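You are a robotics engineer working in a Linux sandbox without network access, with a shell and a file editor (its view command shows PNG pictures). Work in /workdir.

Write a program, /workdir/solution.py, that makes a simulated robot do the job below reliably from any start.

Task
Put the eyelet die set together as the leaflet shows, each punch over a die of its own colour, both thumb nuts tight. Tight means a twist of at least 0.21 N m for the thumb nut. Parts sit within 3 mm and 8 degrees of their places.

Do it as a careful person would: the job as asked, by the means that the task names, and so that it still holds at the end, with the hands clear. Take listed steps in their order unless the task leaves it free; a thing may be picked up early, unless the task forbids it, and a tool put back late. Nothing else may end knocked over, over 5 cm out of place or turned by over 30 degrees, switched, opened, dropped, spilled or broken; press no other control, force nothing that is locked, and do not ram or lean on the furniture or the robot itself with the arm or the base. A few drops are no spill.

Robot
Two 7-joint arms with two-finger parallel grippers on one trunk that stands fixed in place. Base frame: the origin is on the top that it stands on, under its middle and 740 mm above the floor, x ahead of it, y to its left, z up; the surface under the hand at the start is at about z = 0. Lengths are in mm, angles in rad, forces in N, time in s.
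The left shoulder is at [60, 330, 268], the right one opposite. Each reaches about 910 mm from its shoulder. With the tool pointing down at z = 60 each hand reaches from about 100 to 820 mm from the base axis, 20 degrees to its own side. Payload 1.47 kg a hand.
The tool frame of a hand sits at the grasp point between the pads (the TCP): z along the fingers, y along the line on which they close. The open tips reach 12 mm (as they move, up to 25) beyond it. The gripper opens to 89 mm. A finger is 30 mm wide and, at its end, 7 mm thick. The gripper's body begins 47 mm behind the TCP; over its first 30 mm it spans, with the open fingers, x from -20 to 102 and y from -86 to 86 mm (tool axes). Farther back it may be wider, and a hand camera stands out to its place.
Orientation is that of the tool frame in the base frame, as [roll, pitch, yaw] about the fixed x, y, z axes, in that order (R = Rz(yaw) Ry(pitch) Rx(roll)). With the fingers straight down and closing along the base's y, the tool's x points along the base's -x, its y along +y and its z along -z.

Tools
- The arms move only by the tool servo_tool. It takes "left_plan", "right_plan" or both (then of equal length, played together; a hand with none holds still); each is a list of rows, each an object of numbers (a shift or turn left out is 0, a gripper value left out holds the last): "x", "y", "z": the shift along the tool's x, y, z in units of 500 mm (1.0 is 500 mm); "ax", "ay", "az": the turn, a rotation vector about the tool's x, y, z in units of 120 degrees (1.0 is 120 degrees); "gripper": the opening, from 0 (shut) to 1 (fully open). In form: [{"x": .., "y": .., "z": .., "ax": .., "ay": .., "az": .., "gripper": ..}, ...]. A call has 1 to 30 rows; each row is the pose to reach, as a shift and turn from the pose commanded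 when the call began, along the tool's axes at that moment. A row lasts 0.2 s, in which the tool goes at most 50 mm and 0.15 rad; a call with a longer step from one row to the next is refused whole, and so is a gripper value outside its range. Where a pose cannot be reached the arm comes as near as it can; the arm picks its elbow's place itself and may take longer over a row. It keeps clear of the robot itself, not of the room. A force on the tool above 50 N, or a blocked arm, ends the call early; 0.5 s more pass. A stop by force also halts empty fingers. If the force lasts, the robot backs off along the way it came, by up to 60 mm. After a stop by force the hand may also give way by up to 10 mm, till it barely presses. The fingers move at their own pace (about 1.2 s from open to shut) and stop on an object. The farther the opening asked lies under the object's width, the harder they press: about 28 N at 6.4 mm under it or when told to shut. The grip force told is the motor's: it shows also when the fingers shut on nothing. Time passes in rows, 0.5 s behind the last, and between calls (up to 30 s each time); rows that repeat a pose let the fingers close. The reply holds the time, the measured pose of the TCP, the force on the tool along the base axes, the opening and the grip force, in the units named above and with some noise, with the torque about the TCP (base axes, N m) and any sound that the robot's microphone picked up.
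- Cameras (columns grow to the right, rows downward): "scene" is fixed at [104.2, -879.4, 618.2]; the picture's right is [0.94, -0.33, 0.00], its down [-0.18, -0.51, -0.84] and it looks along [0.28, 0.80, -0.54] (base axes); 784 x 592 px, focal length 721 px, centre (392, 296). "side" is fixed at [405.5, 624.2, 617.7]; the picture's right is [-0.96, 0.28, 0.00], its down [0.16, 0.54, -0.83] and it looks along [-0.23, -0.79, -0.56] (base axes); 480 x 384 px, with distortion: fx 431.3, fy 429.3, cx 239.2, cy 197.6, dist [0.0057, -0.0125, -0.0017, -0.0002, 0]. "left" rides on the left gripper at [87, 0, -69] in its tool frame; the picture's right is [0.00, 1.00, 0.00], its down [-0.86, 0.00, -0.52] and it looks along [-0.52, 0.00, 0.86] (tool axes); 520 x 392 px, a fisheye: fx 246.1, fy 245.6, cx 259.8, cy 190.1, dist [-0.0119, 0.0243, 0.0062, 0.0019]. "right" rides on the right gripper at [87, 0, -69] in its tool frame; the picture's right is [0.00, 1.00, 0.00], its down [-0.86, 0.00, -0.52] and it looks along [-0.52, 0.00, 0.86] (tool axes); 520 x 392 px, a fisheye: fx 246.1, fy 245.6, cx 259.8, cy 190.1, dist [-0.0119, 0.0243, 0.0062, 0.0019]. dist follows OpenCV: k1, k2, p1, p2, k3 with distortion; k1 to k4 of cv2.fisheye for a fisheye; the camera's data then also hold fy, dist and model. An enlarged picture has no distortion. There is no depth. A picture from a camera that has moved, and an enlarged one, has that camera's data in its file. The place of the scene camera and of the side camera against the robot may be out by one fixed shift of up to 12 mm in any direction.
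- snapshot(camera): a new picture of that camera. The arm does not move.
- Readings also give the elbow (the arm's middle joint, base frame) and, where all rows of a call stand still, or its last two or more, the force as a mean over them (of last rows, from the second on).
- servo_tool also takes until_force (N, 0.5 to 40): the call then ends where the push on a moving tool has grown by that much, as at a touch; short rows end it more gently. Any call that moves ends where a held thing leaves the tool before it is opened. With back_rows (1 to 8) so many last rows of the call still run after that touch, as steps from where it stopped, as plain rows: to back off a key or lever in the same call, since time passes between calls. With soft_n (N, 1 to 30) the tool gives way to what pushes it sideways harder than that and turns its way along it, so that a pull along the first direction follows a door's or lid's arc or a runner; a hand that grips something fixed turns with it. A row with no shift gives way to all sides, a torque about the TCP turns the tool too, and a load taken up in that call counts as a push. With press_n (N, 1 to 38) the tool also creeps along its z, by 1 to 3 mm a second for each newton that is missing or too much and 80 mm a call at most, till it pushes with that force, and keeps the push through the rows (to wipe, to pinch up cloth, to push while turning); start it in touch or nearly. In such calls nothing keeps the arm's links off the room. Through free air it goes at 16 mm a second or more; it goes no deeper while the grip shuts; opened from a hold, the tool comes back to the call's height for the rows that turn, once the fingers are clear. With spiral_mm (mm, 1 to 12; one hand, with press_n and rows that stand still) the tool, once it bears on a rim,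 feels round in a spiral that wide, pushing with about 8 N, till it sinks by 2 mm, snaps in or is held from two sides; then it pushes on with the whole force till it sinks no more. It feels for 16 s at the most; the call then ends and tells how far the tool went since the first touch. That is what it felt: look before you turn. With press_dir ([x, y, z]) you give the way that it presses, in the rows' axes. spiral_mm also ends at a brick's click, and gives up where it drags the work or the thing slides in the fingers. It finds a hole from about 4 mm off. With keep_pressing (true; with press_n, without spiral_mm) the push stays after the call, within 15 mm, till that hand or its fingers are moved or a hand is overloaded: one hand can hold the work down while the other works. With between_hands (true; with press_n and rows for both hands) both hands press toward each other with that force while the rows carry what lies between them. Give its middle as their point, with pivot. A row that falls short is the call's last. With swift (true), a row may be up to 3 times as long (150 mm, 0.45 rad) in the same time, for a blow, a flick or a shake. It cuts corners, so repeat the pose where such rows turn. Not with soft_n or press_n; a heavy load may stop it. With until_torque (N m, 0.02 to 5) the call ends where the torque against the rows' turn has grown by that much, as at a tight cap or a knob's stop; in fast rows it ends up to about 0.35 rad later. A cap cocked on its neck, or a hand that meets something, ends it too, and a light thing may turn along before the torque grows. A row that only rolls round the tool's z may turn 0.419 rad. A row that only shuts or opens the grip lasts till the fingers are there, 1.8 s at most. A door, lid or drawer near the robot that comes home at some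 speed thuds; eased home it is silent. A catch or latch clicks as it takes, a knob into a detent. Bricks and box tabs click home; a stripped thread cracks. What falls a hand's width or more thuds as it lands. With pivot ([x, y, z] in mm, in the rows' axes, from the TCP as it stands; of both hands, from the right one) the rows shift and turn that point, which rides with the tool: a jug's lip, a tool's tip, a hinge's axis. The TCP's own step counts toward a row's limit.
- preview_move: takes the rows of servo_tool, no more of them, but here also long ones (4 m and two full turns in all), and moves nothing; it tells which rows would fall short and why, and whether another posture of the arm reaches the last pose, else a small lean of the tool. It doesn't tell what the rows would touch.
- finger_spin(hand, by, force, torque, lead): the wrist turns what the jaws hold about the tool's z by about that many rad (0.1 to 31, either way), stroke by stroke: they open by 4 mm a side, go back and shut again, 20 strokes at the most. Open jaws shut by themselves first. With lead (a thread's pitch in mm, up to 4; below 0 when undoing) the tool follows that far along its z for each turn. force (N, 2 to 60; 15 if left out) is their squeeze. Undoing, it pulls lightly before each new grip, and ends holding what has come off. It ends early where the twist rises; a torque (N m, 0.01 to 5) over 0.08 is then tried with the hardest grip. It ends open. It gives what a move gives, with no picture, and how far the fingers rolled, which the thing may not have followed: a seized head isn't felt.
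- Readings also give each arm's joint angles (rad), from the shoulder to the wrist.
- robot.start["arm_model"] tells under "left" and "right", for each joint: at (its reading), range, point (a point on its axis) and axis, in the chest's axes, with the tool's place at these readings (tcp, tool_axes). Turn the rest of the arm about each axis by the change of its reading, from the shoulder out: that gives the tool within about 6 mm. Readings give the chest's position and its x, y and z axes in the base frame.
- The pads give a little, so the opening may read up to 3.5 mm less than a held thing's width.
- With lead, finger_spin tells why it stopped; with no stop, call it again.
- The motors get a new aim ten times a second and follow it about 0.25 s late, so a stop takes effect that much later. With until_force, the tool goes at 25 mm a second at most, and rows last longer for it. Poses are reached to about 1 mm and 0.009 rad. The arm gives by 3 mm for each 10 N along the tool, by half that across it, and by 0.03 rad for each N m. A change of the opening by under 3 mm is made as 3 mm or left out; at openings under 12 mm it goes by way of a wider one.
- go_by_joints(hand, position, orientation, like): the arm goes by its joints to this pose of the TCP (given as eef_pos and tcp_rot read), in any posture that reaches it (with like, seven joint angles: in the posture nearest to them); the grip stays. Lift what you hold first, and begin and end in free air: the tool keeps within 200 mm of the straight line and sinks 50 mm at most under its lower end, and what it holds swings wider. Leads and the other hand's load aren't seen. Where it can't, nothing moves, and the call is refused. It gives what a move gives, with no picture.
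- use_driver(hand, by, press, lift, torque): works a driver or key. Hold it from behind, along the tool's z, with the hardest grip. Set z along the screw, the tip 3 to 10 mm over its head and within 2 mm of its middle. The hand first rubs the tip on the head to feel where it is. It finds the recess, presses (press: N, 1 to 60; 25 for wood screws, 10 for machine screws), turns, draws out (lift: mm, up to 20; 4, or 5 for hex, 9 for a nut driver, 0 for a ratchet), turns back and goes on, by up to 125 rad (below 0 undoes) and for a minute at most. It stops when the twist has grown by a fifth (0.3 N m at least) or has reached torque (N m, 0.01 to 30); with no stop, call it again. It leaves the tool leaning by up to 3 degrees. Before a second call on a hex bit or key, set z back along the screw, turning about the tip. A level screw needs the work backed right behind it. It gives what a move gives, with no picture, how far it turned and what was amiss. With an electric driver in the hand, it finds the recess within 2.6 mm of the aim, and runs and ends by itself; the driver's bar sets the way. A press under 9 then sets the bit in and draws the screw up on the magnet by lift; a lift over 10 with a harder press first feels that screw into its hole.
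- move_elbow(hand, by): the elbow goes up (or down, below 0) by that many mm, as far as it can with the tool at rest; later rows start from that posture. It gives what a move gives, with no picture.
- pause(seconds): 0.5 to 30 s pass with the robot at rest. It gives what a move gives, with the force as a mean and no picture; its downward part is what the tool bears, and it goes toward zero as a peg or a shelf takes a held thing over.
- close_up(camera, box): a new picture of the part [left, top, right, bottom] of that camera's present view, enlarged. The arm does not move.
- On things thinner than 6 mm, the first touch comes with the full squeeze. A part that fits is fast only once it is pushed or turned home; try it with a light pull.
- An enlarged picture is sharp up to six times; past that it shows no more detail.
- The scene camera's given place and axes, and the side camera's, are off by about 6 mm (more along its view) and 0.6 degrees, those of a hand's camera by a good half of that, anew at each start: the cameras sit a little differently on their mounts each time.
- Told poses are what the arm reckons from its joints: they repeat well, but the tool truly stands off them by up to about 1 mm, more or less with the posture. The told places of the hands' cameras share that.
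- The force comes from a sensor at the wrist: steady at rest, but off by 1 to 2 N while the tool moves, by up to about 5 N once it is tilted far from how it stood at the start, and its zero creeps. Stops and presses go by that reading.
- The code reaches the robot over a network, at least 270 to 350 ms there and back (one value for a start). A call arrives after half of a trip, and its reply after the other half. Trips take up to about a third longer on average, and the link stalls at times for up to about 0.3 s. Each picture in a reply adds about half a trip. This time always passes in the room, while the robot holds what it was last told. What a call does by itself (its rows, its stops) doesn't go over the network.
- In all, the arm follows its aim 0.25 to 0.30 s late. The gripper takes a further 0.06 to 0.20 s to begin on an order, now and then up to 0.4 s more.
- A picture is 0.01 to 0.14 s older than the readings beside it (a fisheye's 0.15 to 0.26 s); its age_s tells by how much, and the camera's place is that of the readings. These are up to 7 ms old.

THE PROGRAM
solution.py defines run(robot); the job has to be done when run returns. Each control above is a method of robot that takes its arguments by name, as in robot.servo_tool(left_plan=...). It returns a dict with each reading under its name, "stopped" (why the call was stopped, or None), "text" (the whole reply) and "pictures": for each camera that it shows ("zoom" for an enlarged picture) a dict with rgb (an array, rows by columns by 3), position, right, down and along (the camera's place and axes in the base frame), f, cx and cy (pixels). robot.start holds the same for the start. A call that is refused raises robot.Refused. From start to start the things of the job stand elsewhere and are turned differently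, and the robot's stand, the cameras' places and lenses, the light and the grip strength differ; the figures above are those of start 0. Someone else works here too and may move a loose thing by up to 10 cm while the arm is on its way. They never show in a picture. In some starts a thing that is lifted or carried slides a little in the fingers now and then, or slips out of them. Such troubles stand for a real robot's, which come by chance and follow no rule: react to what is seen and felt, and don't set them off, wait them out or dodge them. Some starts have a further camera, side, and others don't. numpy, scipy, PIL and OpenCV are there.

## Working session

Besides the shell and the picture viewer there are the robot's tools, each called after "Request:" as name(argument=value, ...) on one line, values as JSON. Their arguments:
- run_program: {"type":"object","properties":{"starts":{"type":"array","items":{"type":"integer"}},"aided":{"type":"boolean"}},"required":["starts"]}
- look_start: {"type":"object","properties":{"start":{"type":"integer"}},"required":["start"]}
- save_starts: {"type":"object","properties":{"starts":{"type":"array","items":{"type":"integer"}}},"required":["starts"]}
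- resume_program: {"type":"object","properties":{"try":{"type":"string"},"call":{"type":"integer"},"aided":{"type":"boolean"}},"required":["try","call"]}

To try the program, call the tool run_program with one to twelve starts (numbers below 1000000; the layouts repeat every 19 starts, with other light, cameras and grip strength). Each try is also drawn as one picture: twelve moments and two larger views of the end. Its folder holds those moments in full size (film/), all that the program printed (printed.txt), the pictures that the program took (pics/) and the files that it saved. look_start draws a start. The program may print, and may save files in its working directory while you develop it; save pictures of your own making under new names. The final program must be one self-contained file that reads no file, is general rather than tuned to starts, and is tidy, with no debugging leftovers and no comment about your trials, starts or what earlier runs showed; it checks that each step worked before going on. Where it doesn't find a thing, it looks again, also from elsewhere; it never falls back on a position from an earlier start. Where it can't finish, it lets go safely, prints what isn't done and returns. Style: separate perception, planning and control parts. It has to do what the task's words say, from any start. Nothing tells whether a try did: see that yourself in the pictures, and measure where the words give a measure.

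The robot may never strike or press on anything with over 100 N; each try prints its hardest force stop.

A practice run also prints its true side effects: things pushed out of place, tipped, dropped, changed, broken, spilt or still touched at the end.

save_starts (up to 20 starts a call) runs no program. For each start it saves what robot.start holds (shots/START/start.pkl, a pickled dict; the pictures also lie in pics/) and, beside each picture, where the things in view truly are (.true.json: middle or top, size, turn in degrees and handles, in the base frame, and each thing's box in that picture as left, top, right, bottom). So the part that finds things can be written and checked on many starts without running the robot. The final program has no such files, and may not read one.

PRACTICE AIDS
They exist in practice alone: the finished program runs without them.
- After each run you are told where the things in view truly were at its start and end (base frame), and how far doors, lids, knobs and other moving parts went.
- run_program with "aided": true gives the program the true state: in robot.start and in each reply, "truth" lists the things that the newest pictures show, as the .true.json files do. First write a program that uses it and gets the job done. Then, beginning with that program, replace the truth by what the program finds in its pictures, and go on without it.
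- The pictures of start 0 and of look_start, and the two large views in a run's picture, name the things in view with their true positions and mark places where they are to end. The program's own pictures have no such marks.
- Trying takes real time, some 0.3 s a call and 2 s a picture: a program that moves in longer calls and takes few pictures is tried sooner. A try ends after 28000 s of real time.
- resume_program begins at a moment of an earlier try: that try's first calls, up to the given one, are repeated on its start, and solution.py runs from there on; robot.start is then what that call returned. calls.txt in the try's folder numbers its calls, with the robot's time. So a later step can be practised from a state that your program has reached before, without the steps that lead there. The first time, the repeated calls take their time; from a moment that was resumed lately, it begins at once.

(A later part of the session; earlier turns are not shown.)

```bash
cd /workdir; ls; ls src dev build; wc -l src/*.py; cat src/00_head.py src/10_geometry.py
```

```text
build
dev
pics
runs
shots
solution.py
src
start0
view
build:
lib.py
mounts.pkl

dev:
base4.py
base4b.py
build.py
data.py
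exp0.py
fake.py
kin0.py
lib0.py
main_survey.py
meas.py
mont.py
rec.py
t_blend.py
t_calib.py
t_col.py
t_dims.py
t_large.py
t_mosaic.py

src:
00_head.py
10_geometry.py
20_shapes.py
25_robot_model.py
30_view.py
31_fit.py
32_search.py
33_find.py
40_kinematics.py
41_routes.py
50_arm.py
   21 src/00_head.py
  138 src/10_geometry.py
  208 src/20_shapes.py
   60 src/25_robot_model.py
  121 src/30_view.py
   65 src/31_fit.py
  165 src/32_search.py
   79 src/33_find.py
   54 src/40_kinematics.py
  130 src/41_routes.py
  103 src/50_arm.py
 1144 total
"""Put the eyelet die set together as its leaflet shows.

The hand cameras survey the bench, and every thing is found by laying a model of its edges over
several pictures.  Each part is then looked at closely, taken with a grasp that is clear of its
neighbours both where it lies and where it goes, set in under a light force guard and checked.
A part that cannot go straight in is first laid down in a better way, and one that is lost is
looked for again.

Sections: geometry, models, perception, planning, control, the job.
Lengths are in mm, angles in rad and forces in N; poses are 4 x 4 matrices in the base frame.
"""

import functools
import itertools
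from dataclasses import dataclass, field

import cv2
import numpy as np
from scipy import ndimage
from scipy.spatial.transform import Rotation


# ======================================================================================
# Geometry
# ======================================================================================

X, Y, Z = np.eye(3)


def norm(vectors):
    return np.linalg.norm(vectors, axis=-1)


def unit(vectors):
    vectors = np.asarray(vectors, float)
    return vectors / np.maximum(norm(vectors), 1e-9)[..., None]


def dot(a, b):
    return np.sum(a * b, axis=-1)


def pose(rotation=np.eye(3), position=(0.0, 0.0, 0.0)):
    """One pose, or a stack of poses."""
    rotation, position = np.asarray(rotation, float), np.asarray(position, float)
    result = np.zeros(np.broadcast_shapes(rotation.shape[:-2], position.shape[:-1]) + (4, 4))
    result[..., :3, :3], result[..., :3, 3], result[..., 3, 3] = rotation, position, 1.0
    return result


def shift(x=0.0, y=0.0, z=0.0):
    return pose(position=np.stack(np.broadcast_arrays(x, y, z), -1))


def turn(axis, angle):
    vectors = np.asarray(axis, float) * np.asarray(angle, float)[..., None]
    matrices = Rotation.from_rotvec(vectors.reshape(-1, 3)).as_matrix()
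    return pose(matrices.reshape(vectors.shape[:-1] + (3, 3)))


def inverse(frame):
    back = np.swapaxes(frame[..., :3, :3], -1, -2)
    return pose(back, -(back @ frame[..., :3, 3:])[..., 0])


def rotate(frame, vectors):
    return np.asarray(vectors) @ np.swapaxes(frame[..., :3, :3], -1, -2)


def apply(frame, points):
    offset = frame[..., None, :3, 3] if frame.ndim > 2 else frame[:3, 3]
    return rotate(frame, points) + offset


def rotation_vector(frame):
    vectors = Rotation.from_matrix(frame[..., :3, :3].reshape(-1, 3, 3)).as_rotvec()
    return vectors.reshape(frame.shape[:-2] + (3,))


def from_twist(twist):
    """The pose made of a shift twist[:3] and a rotation vector twist[3:]."""
    return pose(Rotation.from_rotvec(twist[3:]).as_matrix(), twist[:3])


def frame_along(axis, toward, position=(0.0, 0.0, 0.0)):
    """Poses whose z is the axis and whose x points toward the given direction as far as it can."""
    axis, toward = np.broadcast_arrays(unit(axis), np.asarray(toward, float) + [1e-6, 2e-6, 0.0])
    across = unit(np.cross(axis, toward))
    return pose(np.stack([np.cross(across, axis), across, axis], -1), position)


def direction(tilt, heading):
    tilt, heading = np.broadcast_arrays(tilt, heading)
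    level = np.sin(tilt)
    return np.stack([level * np.cos(heading), level * np.sin(heading), np.cos(tilt)], -1)


def circle_angles(count):
    return np.arange(count) * (2 * np.pi / count)


def grid(*axes):
    return np.stack(np.meshgrid(*axes, indexing="ij"), -1).reshape(-1, len(axes)).astype(float)


@dataclass
class Solid:
    """A box, or a cylinder about z when the radius is given.  A floor is meant to be neared."""

    frame: np.ndarray
    half: np.ndarray
    radius: float = 0.0
    floor: bool = False

    def moved(self, frame):
        return Solid(frame @ self.frame, self.half, self.radius, self.floor)

    def distance(self, points):
        local = (points - self.frame[:3, 3]) @ self.frame[:3, :3]
        x, y, z = (np.abs(local[..., i]) - self.half[i] for i in range(3))
        side = np.hypot(np.maximum(x, 0), np.maximum(y, 0)) + np.minimum(np.maximum(x, y), 0)
        side -= self.radius
        return np.hypot(np.maximum(side, 0), np.maximum(z, 0)) + np.minimum(np.maximum(side, z), 0)

    def corners(self):
        rim = direction(np.pi / 2, circle_angles(16)) * self.radius if self.radius else np.zeros(3)
        ends = grid([-1, 1], [-1, 1], [-1, 1]) * self.half
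        return apply(self.frame, np.unique((ends[:, None] + rim).reshape(-1, 3), axis=0))

    def hides(self, eye, points, margin):
        """Whether the solid, grown by the margin, lies between the eye and each point."""
        sides = direction(np.pi / 2, circle_angles(16 if self.radius else 4))
        normals = np.vstack([sides, Z, -Z])
        reach = np.abs(normals) @ self.half + self.radius * (normals[:, 2] == 0) + margin
        local = inverse(self.frame)
        start = apply(local, points) @ normals.T - reach
        slope = normals @ apply(local, eye) - reach - start
        crossing = -start / np.where(np.abs(slope) < 1e-9, 1e-9, slope)
        enter = np.where(slope < -1e-9, crossing, 0).max(-1)
        leave = np.where(slope < -1e-9, 1, crossing).min(-1)
        return np.maximum(enter, 0) < np.minimum(leave, 1)


def box(x, y, z, floor=False):
    """A box from its (low, high) spans."""
    spans = np.array([x, y, z], float)
    return Solid(pose(position=spans.mean(1)), (spans[:, 1] - spans[:, 0]) / 2, floor=floor)


def cylinder(radius, z, x=0.0, y=0.0):
    return Solid(shift(x, y, (z[0] + z[1]) / 2), np.array([0, 0, (z[1] - z[0]) / 2]), radius)


def bar(start, end, radius):
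    """A cylinder from one point to another."""
    start, end = np.asarray(start, float), np.asarray(end, float)
    frame = frame_along(end - start, [0.3, 0.5, 0.8], (start + end) / 2)
    return Solid(frame, np.array([0, 0, norm(end - start) / 2]), radius)
```

```bash
cd /workdir; cat src/20_shapes.py src/25_robot_model.py
```

```text
# ======================================================================================
# Models
# ======================================================================================

def rim(radius, z, x=0.0, y=0.0):
    """A level circle as rows of a point and the short piece of edge that it stands for."""
    count = int(np.clip(4 * radius, 12, 48))
    spokes = radius * direction(np.pi / 2, circle_angles(count))
    return np.hstack([spokes + [x, y, z], np.cross(Z, spokes) * 2 * np.pi / count])


def line(start, end, spacing):
    start, end = np.asarray(start, float), np.asarray(end, float)
    count = max(2, int(norm(end - start) / spacing))
    piece = (end - start) / count
    return np.hstack([start + np.outer(np.arange(count) + 0.5, piece), np.tile(piece, (count, 1))])


def top_edges(solid, spacing=4.0):
    corners = apply(solid.frame, solid.half * [[-1, -1, 1], [1, -1, 1], [1, 1, 1], [-1, 1, 1]])
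    return np.vstack([line(a, b, spacing) for a, b in zip(corners, np.roll(corners, 1, 0))])


@dataclass(eq=False)
class Shape:
    """A kind of thing: the solids that fill it, its edges, and points that show its colour.

    Mantles are upright cones (x, y, radius, z, radius, z), whose edges depend on the view.
    Holes are (x, y, radius, z of the floor).  Round parts have a profile of (radius, z) corners.
    """

    name: str
    colour: str
    solids: list
    edges: np.ndarray
    core: np.ndarray
    mantles: list = field(default_factory=list)
    holes: list = field(default_factory=list)
    profile: np.ndarray = None
    grip_radius: float = 0.0
    grip_span: tuple = (0.0, 0.0)

    def hull(self):
        return np.vstack([solid.corners() for solid in self.solids])

    @property
    def height(self):
        return self.hull[:, 2].max()

    @property
    def middle(self):
        return Z * self.height / 2

    @property
    def reach(self):
        return norm(self.hull - self.middle).max()

    @property
    def is_round(self):
        return self.profile is not None

    @property
    def has_equal_ends(self):
        return self.is_round and len(self.profile) == 2

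    def outline(self, eye):
        """The edges that an eye at this place in the shape's frame can see."""
        edges = [self.edges]
        for x, y, low_radius, low, high_radius, high in self.mantles:
            away = eye[:2] - [x, y]
            radius = low_radius + (high_radius - low_radius) * (eye[2] - low) / (high - low)
            if abs(radius) < norm(away):
                spread = np.arccos(radius / norm(away))
                for side in direction(np.pi / 2, np.arctan2(away[1], away[0]) + spread * np.r_[-1, 1]):
                    edges.append(line([x, y, low] + low_radius * side,
                                      [x, y, high] + high_radius * side,
                                      1.5 if self.is_round else 5.0))
        edges = np.vstack(edges)
        return edges[~hidden(self.solids, eye, edges[:, :3], -0.45)]


def hidden(solids, eye, points, margin):
    result = np.zeros(len(points), bool)
    for solid in solids:
        result |= solid.hides(eye, points, margin)
    return result


def turned(name, colour, profile, rims, grip_span, bore=0.0):
    """A round part from the (radius, z) corners of its outside and its visible (radius, z) rims."""
    profile = np.array(profile, float)
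    sides = [(a, b) for a, b in zip(profile, profile[1:]) if b[1] > a[1]]
    solids = [cylinder((a[0] + b[0]) / 2, (a[1], b[1])) for a, b in sides]
    core = [rim((min(a[0], b[0]) + (bore or 0.2 * a[0])) / 2, z)[::3, :3]
            for a, b in sides if b[1] - a[1] > 8 for z in np.arange(a[1] + 3, b[1] - 1, 5)]
    return Shape(name, colour, solids, np.vstack([rim(*circle) for circle in rims]), np.vstack(core),
                 mantles=[(0, 0, *a, *b) for a, b in sides if b[1] - a[1] > 3], profile=profile,
                 grip_radius=profile[:, 0].max(), grip_span=grip_span)


def plate(name, colour, length, width, height, holes):
    """A flat part with (x, y, radius) holes."""
    body = box((-length / 2, length / 2), (-width / 2, width / 2), (0, height))
    core = grid(np.linspace(-0.45, 0.45, 14) * length, np.array([-0.3, 0.0, 0.3]) * width, [height])
    for x, y, radius in holes:
        core = core[norm(core[:, :2] - [x, y]) > radius + 2]
    edges = np.vstack([top_edges(body)] + [rim(radius, height, x, y) for x, y, radius in holes])
    return Shape(name, colour, [body], edges, core, grip_radius=width / 2, grip_span=(0, height))


def board(name, length, width, rails, holes=()):
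    """A wooden board with rails given by their spans, and (x, y, radius, z) holes in the rails."""
    solids = [box((-length / 2, length / 2), (-width / 2, width / 2), (0, 9), floor=True)]
    solids += [box(*spans, floor=True) for spans in rails]
    edges = [top_edges(solid) for solid in solids] + [rim(r, z, x, y) for x, y, r, z in holes]
    core = grid(np.linspace(-0.46, 0.46, 7) * length, np.linspace(-0.46, 0.46, 7) * width, [9])
    return Shape(name, "wood", solids, np.vstack(edges), core, holes=[(*hole[:3], 9) for hole in holes])


DIE_BODY = [(5.9, 0), (5.9, 10), (10, 10), (10, 22)]
DIE_RIMS = [(5.4, 0), (10, 10), (10, 22)]
PUNCH_HEAD = [(4.95, 32), (9, 32), (9, 44)]
PUNCH_RIMS = [(9, 32), (8.7, 44)]
EYELET_DIE = turned("eyelet die", "silver", DIE_BODY + [(3.5, 22), (2, 26)],
                    DIE_RIMS + [(2.4, 25)], (10, 22))
HOOK_DIE = turned("hook die", "gold", DIE_BODY + [(7.5, 22), (7.5, 24)],
                  DIE_RIMS + [(7.5, 24), (5, 24)], (10, 22))
EYELET_PUNCH = turned("eyelet punch", "silver", [(1, 0), (4.95, 7)] + PUNCH_HEAD, PUNCH_RIMS, (32, 44))
HOOK_PUNCH = turned("hook punch", "gold", [(3.5, 0), (4.95, 1.8)] + PUNCH_HEAD,
                    PUNCH_RIMS + [(4, 0.5)], (32, 44))


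def sleeve(name, colour, radius, bore, height):
    return turned(name, colour, [(radius, 0), (radius, height)],
                  grid([radius, bore], [0, height]), (0, height), bore)


SPRING = sleeve("spring", "red", 13.5, 8.6, 44)
COLLAR = sleeve("collar", "white", 13, 8.4, 10)
NUT = sleeve("thumb nut", "black", 14.75, 4.3, 15)

POSTS, ROW = (-75, 75), -2.5
FENCE = plate("edge fence", "green", 110, 14, 16, [(x, 0, 3.5) for x in (-34, 34)])
STRIKER = plate("striker plate", "black", 190, 42, 8, [(x, 0, 8.7) for x in POSTS])
HOLDER = plate("punch holder", "blue", 190, 42, 14,
               [(x, 0, 8.3) for x in POSTS] + [(x, 0, 5.2) for x in (-39, -13, 13)])


def die_shoe():
    shoe = plate("die shoe", "slate", 200, 95, 20, [(x, ROW, 6.3) for x in (-39, -13, 13, 39)])
    for x in POSTS:
        shoe.solids += [cylinder(8, (20, 103), x, ROW), cylinder(4, (103, 120.5), x, ROW)]
        shoe.mantles += [(x, ROW, 8, 30, 8, 101), (x, ROW, 4, 106, 4, 119)]
        shoe.edges = np.vstack([shoe.edges, rim(3.2, 120.5, x, ROW)])
    for x in (-34, 34):
        shoe.solids.append(cylinder(3, (20, 31), x, 32.5))
        shoe.edges = np.vstack([shoe.edges, rim(2.6, 31, x, 32.5)])
    return shoe


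def heel_board():
    """The board with the heels that belongs to the job next door."""
    rails = [((x - 16, x + 16), (-80, 80), (9, 20)) for x in (-46, 46)]
    shape = board("heel board", 178, 178, rails)
    for x, y in grid([-46, 46], [-46, 46]):
        shape.solids.append(box((x - 28, x + 28), (y - 32, y + 32), (18, 28)))
        shape.edges = np.vstack([shape.edges, rim(2.8, 26, x, y - 14), rim(2.8, 26, x, y + 14)])
        shape.core = shape.core[np.abs(shape.core[:, :2] - [x, y]).max(1) > 29]
    return shape


def leaflet(width=425.0, length=312.0):
    """A leaflet on its stand, leaning back along x from its lower edge."""
    face = turn(Y, -np.pi / 3)
    sheet = box((0, length), (-width / 2, width / 2), (-3, 1.5)).moved(face)
    stand = box((8, 200), (-width / 2, width / 2), (0, 3))
    core = np.vstack([grid([5], np.linspace(-0.48, 0.48, 30) * width, [1]),
                      grid(np.arange(15, 160, 15), [-0.49 * width, 0.49 * width], [1])])
    return Shape("leaflet", "paper", [sheet, stand], top_edges(sheet, 8.0), apply(face, core))


SHOE, HEEL_BOARD, LEAFLET = die_shoe(), heel_board(), leaflet()
RACK = board("plate rack", 208, 188, [((x - 6, x + 6), (-88, 88), (9, 21)) for x in (-45, 45)])
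TOOL_BOARD = board("tool board", 208, 188,
                   [((-96, -66), (-88, 88), (9, 19)), ((-43, -13), (-88, 88), (9, 33))],
                   [(x, y, radius, z) for x, radius, z in ((-81, 6.3, 19), (-28, 5.3, 33))
                    for y in (-66, -22, 22, 66)])
ROUND_PARTS = (EYELET_DIE, HOOK_DIE, EYELET_PUNCH, HOOK_PUNCH, SPRING, COLLAR, NUT)


@dataclass(eq=False)
class Thing:
    """A shape at a pose, with the share of its edges and of its colour that the pictures showed."""

    shape: Shape
    pose: np.ndarray
    match: float = 0.0
    tint: float = 0.0
    evidence: float = 0.0

    @property
    def centre(self):
        return apply(self.pose, self.shape.middle)

    @property
    def solids(self):
        return [solid.moved(self.pose) for solid in self.shape.solids]
CAMERA_TILT = 0.543
CAMERA = shift(87, 0, -69) @ turn(Y, -CAMERA_TILT) @ turn(Z, np.pi / 2)
FULL_GAP = 88.0
PAD_HALF_WIDTH, PAD_LENGTH = 16.0, 41.0


def tip_reach(gap):
    """How far the finger tips stand beyond the grasp point; the fingers swing on 55 mm links."""
    return np.sqrt(55.0 ** 2 - (gap / 2 - 9) ** 2) - 30


def finger_solids(gap):
    tip, face = tip_reach(gap), gap / 2
    solids = []
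    for side in (-1, 1):
        pad, back = np.sort(side * (face + np.array([[0, 6.5], [6.5, 17]])))
        solids.append(box((-PAD_HALF_WIDTH, PAD_HALF_WIDTH), pad, (tip - PAD_LENGTH, tip)))
        solids.append(box((-9, 9), back, (tip - 55, tip - 8)))
    return solids


def hand_spheres(gap):
    """Rows of x, y, z and radius that cover the gripper and its camera in the tool frame."""
    tip, face = tip_reach(gap), gap / 2
    joint = np.array([0, face + 10.5, tip - 47.5])
    knuckle = [0, np.interp(gap, [0, 27, 45, 88], [47, 61, 68, 81]),
               np.interp(gap, [0, 27, 45, 88], [-45, -51, -56, -75])]
    inner_link = np.linspace(joint, [0, 15, -60], 3)[:, None] + np.outer([-9, 0, 9], X)
    mirrored = [
        (grid([-16, -8, 0, 8, 16], [face, face + 6.5], [tip]), 0.0),
        (grid(np.linspace(-13, 13, 5), [face + 3.25], tip - np.array([3.25, 10, 18, 27, 37])), 3.25),
        (grid([-4, 4], [face + 9.5], tip - np.arange(12, 45, 8)), 4.5),
        (inner_link.reshape(-1, 3), 7.0),
        (np.linspace(joint, knuckle, 4)[1:], 8.5),
        (np.linspace(knuckle, [0, 45, -92], 3)[1:], 10.0),
        (grid([-11, 3, 17], [8, 25, 42], [-59]), 12.5),
        (grid([1], [0.1, 24], [-84, -108]), 32.0),
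        (grid([0], [16], [-132, -156]), 38.0),
        (grid([-48], [9], [-91, -103, -115]), 12.0),
        (np.array([[81, 7, -80], [95, 7, -75], [105, 7, -90], [91, 7, -97]]), 9.0),
    ]
    central = [
        (np.linspace([38, 0, -128], [80, 0, -96], 4), 15.0),
        (grid([0], [0], [-180, -210, -240]), 45.0),
        (np.array([[0, -42, -175]]), 17.0),
    ]
    parts = mirrored + [(points * [1, -1, 1], radius) for points, radius in mirrored] + central
    spheres = np.vstack([np.c_[points, np.full(len(points), radius)] for points, radius in parts])
    spheres[:, 3] += 0.03 * np.clip(-20 - spheres[:, 2], 0, 200)
    return spheres


TABLE = box((-60, 900), (-1200, 1200), (-100, 0), floor=True)
TRUNK = [
    cylinder(48, (0, 100)),
    box((-115, 80), (-26, 26), (95, 124)),
    bar((15, 0, 120), (-60, 0, 700), 26),
    *(cylinder(radius, z, 60, y) for y in (-330, 330) for radius, z in ((66, (0, 14)), (52, (0, 330)))),
]
HEADROOM = box((-60, 900), (-1200, 1200), (-100, 110), floor=True)
```

```bash
cd /workdir; cat src/30_view.py src/31_fit.py
```

```text
# ======================================================================================
# Perception
# ======================================================================================

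def ramp(values, zero, one):
    return np.clip((values - zero) / (one - zero), 0, 1)


def sample(image, pixels):
    pixels = np.asarray(pixels, np.float32)
    flat = pixels.reshape(-1, pixels.shape[-2], 2)
    values = cv2.remap(image, flat, None, cv2.INTER_LINEAR)
    return values.reshape(pixels.shape[:-1] + image.shape[2:])


def gradients(image, blur):
    smooth = cv2.GaussianBlur(np.sqrt(image + 8) * 24, (0, 0), blur)
    return cv2.Scharr(smooth, -1, 1, 0) / 32, cv2.Scharr(smooth, -1, 0, 1) / 32


def band(values, low, high, soft):
    return ramp(values, low - soft, low) * ramp(values, high + soft, high)


COLOURS = {
    "gold": lambda h, s, v: np.maximum(band(h, 35, 65, 5) * ramp(s, 0.5, 0.62),
                                       band(h, 47, 72, 5) * ramp(s, 0.08, 0.2)),
    "red": lambda h, s, v: band(h, -8, 10, 6) * ramp(s, 0.2, 0.38),
    "green": lambda h, s, v: band(h, 118, 136, 10) * ramp(s, 0.15, 0.27),
    "blue": lambda h, s, v: band(h, 212, 228, 10) * ramp(s, 0.2, 0.33),
    "slate": lambda h, s, v: band(h, 182, 210, 14) * band(s, 0.085, 0.25, 0.05),
    "wood": lambda h, s, v: band(h, 26, 38, 7) * band(s, 0.26, 0.5, 0.1),
    "paper": lambda h, s, v: ramp(s, 0.22, 0.14) * ramp(v, 1.0, 1.25),
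    "white": lambda h, s, v: ramp(s, 0.22, 0.12) * ramp(v, 0.7, 1.15),
    "black": lambda h, s, v: ramp(s, 0.22, 0.12) * ramp(v, 1.0, 0.72),
    "silver": lambda h, s, v: ramp(s, 0.26, 0.14),
}


@dataclass
class Camera:
    """What is learnt of a hand's camera: how it sits on its mount and how it shows the table."""

    mount: np.ndarray = field(default_factory=lambda: np.eye(4))
    grey: np.ndarray = None

    def balance(self, views):
        pixels = np.vstack([view.image[::8, ::8].reshape(-1, 3) for view in views]) + 1
        self.grey = np.ones(3)
        for tolerance in (0.2, 0.08):
            ratios = pixels / self.grey
            self.grey = np.median(pixels[np.ptp(ratios, axis=1) < tolerance * ratios.max(1)], axis=0)


class View:
    """An enlarged picture of a hand's camera, and the pose of the tool when it was taken."""

    def __init__(self, picture, tool, camera, distance):
        self.tool, self.lens = tool, camera
        self.focal, self.centre = picture["f"], np.array([picture["cx"], picture["cy"]]) - 0.5
        self.image = np.asarray(picture["rgb"], np.float32)
        self.size = np.array(self.image.shape[1::-1])
        self.scale = self.focal / distance

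    @property
    def camera(self):
        return self.tool @ CAMERA @ self.lens.mount

    @property
    def eye(self):
        return self.camera[:3, 3]

    def pixels(self, points):
        return self.project(apply(inverse(self.camera), points))

    def on_level(self, pixels, z):
        """Where the rays of the pixels meet the level z."""
        rays = rotate(self.camera, np.c_[(pixels - self.centre) / self.focal, np.ones(len(pixels))])
        return self.eye + rays * (z - self.eye[2]) / np.minimum(rays[:, 2:], -0.05)

    def tones(self):
        smooth = cv2.GaussianBlur(self.image, (0, 0), max(0.8, 0.5 * self.scale)) / self.lens.grey
        tones = cv2.cvtColor(smooth.astype(np.float32), cv2.COLOR_RGB2HSV)
        tones[..., 0] = (tones[..., 0] + 30) % 360 - 30
        return tones

    def colour_at(self, name, pixels):
        columns, rows = np.moveaxis(np.clip(np.round(pixels), 0, self.size - 1).astype(int), -1, 0)
        return COLOURS[name](*np.moveaxis(self.tones[rows, columns], -1, 0))

    def project(self, local):
        """Pixels of points that are given in the camera's frame."""
        return local[..., :2] / np.maximum(local[..., 2:], 1.0) * self.focal + self.centre

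    def shows(self, pixels, border=3):
        return ((pixels > border) & (pixels < self.size - 1 - border)).all(-1)

    def gradients(self):
        return gradients(self.image, 0.9)

    def noise(self):
        return float(np.percentile(norm(np.dstack(self.gradients)[::4, ::4]), 40))

    def nearest_edges(self, pixels, normals, reach):
        """Along each normal: the way to the likeliest edge in pixels, and how clear that edge is."""
        steps = np.arange(-np.ceil(2 * reach) - 3, np.ceil(2 * reach) + 3.1, 0.5)
        places = pixels[:, None] + steps[:, None] * normals[:, None]
        dx, dy = (sample(gradient, places) for gradient in self.gradients)
        across = norm(dx * normals[:, None, :1] + dy * normals[:, None, 1:])
        aligned = (across / np.maximum(np.hypot(norm(dx), norm(dy)), 1e-6)) ** 6
        sharp = across - 0.7 * ndimage.minimum_filter1d(across, 13, axis=1)
        clear = (ramp(sharp, 1.2 * self.noise, 2 * self.noise + 4) * aligned)[:, 1:-1]
        left, here, right = across[:, :-2], across[:, 1:-1], across[:, 2:]
        clear *= (here >= left) & (here > right)
        offsets = steps[1:-1] + 0.25 * (left - right) / np.minimum(left - 2 * here + right, -1e-6)
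        likely = clear * here ** 0.25 * np.exp(-0.5 * (offsets / reach) ** 2)
        best = np.arange(len(pixels)), likely.argmax(1)
        return np.clip(offsets[best], steps[0], steps[-1]), clear[best]
def edge_errors(thing, view, occluders, reach):
    """How far the thing's edges lie from the picture's.

    Returns the errors in mm, their weights, the edges' seen lengths, and the errors' slopes
    against a twist of the thing and a twist of the camera.
    """
    to_camera = inverse(view.camera) @ thing.pose
    edges = thing.shape.outline(inverse(to_camera)[:3, 3])
    edges = edges[view.shows(view.project(apply(to_camera, edges[:, :3])))]
    edges = edges[~hidden(occluders, view.eye, apply(thing.pose, edges[:, :3]), -0.4)]
    if not len(edges):
        return np.zeros(0), np.zeros(0), np.zeros(0), np.zeros((0, 12))
    points = apply(to_camera, edges[:, :3])
    pixels, scale = view.project(points), view.focal / points[:, 2]
    pieces = view.project(points + rotate(to_camera, edges[:, 3:])) - pixels
    normals, lengths = unit(pieces[:, ::-1] * [-1, 1]), norm(pieces) / scale
    offsets, clear = view.nearest_edges(pixels, normals, max(0.8, reach * scale.mean()))
    slope = np.c_[normals, -dot(normals, points[:, :2]) / points[:, 2]]
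    own = slope @ to_camera[:3, :3]
    slopes = np.hstack([own, np.cross(edges[:, :3], own), -slope, -np.cross(points, slope)])
    return offsets / scale, clear, lengths, slopes


def colours_seen(thing, view, occluders):
    points = apply(thing.pose, thing.shape.core)
    pixels = view.pixels(points)
    seen = view.shows(pixels) & ~hidden(occluders, view.eye, points, -0.4)
    return view.colour_at(thing.shape.colour, pixels[seen])


def colour_weight(shape):
    """How many mm of edge one point of the right colour is worth."""
    return (50 if shape.is_round else 300) / len(shape.core)


def refine(thing, views, freedom, occluders=(), reaches=(2.0, 1.5, 1.0, 0.7, 0.5, 0.4), mount=None):
    """The thing moved onto the edges in the pictures.

    The freedom is how far it may be expected to shift along and turn about its own axes.  A
    camera mount that is handed in, and that the views share, is corrected along with it.
    """
    start, thing = thing.pose, Thing(thing.shape, thing.pose)
    spread = np.r_[freedom, np.repeat([4.0, 0.008], 3) * (mount is not None)]
    for reach in reaches:
        errors, clear, lengths, slopes = map(
            np.concatenate, zip(*(edge_errors(thing, view, occluders, reach) for view in views)))
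        slopes *= spread
        moved = np.concatenate([np.r_[change[:3, 3], rotation_vector(change)] for change in
                                (inverse(start) @ thing.pose, np.eye(4) if mount is None else mount)])
        step = np.zeros(12)
        for _ in range(3):
            left = errors - slopes @ step
            weights = clear * np.minimum(lengths, 2) / (1 + (left / reach) ** 2) ** 2 / (2 * reach) ** 2
            step = np.linalg.solve(slopes.T * weights @ slopes + np.eye(12),
                                   slopes.T * weights @ errors - moved / np.maximum(spread, 1e-3)
                                   * (spread > 0))
        thing.pose = thing.pose @ from_twist((step * spread)[:6])
        if mount is not None:
            mount[:] = mount @ from_twist((step * spread)[6:])
    found = clear * np.exp(-0.5 * ((errors - slopes @ step) / 0.6) ** 2)
    thing.match = found @ lengths / max(lengths.sum(), 1e-6)
    tints = np.concatenate([colours_seen(thing, view, occluders) for view in views])
    thing.tint = tints.mean() if len(tints) else 0.0
    thing.evidence = (found - 0.35) @ lengths + colour_weight(thing.shape) * (tints - 0.5).sum()
    return thing
```

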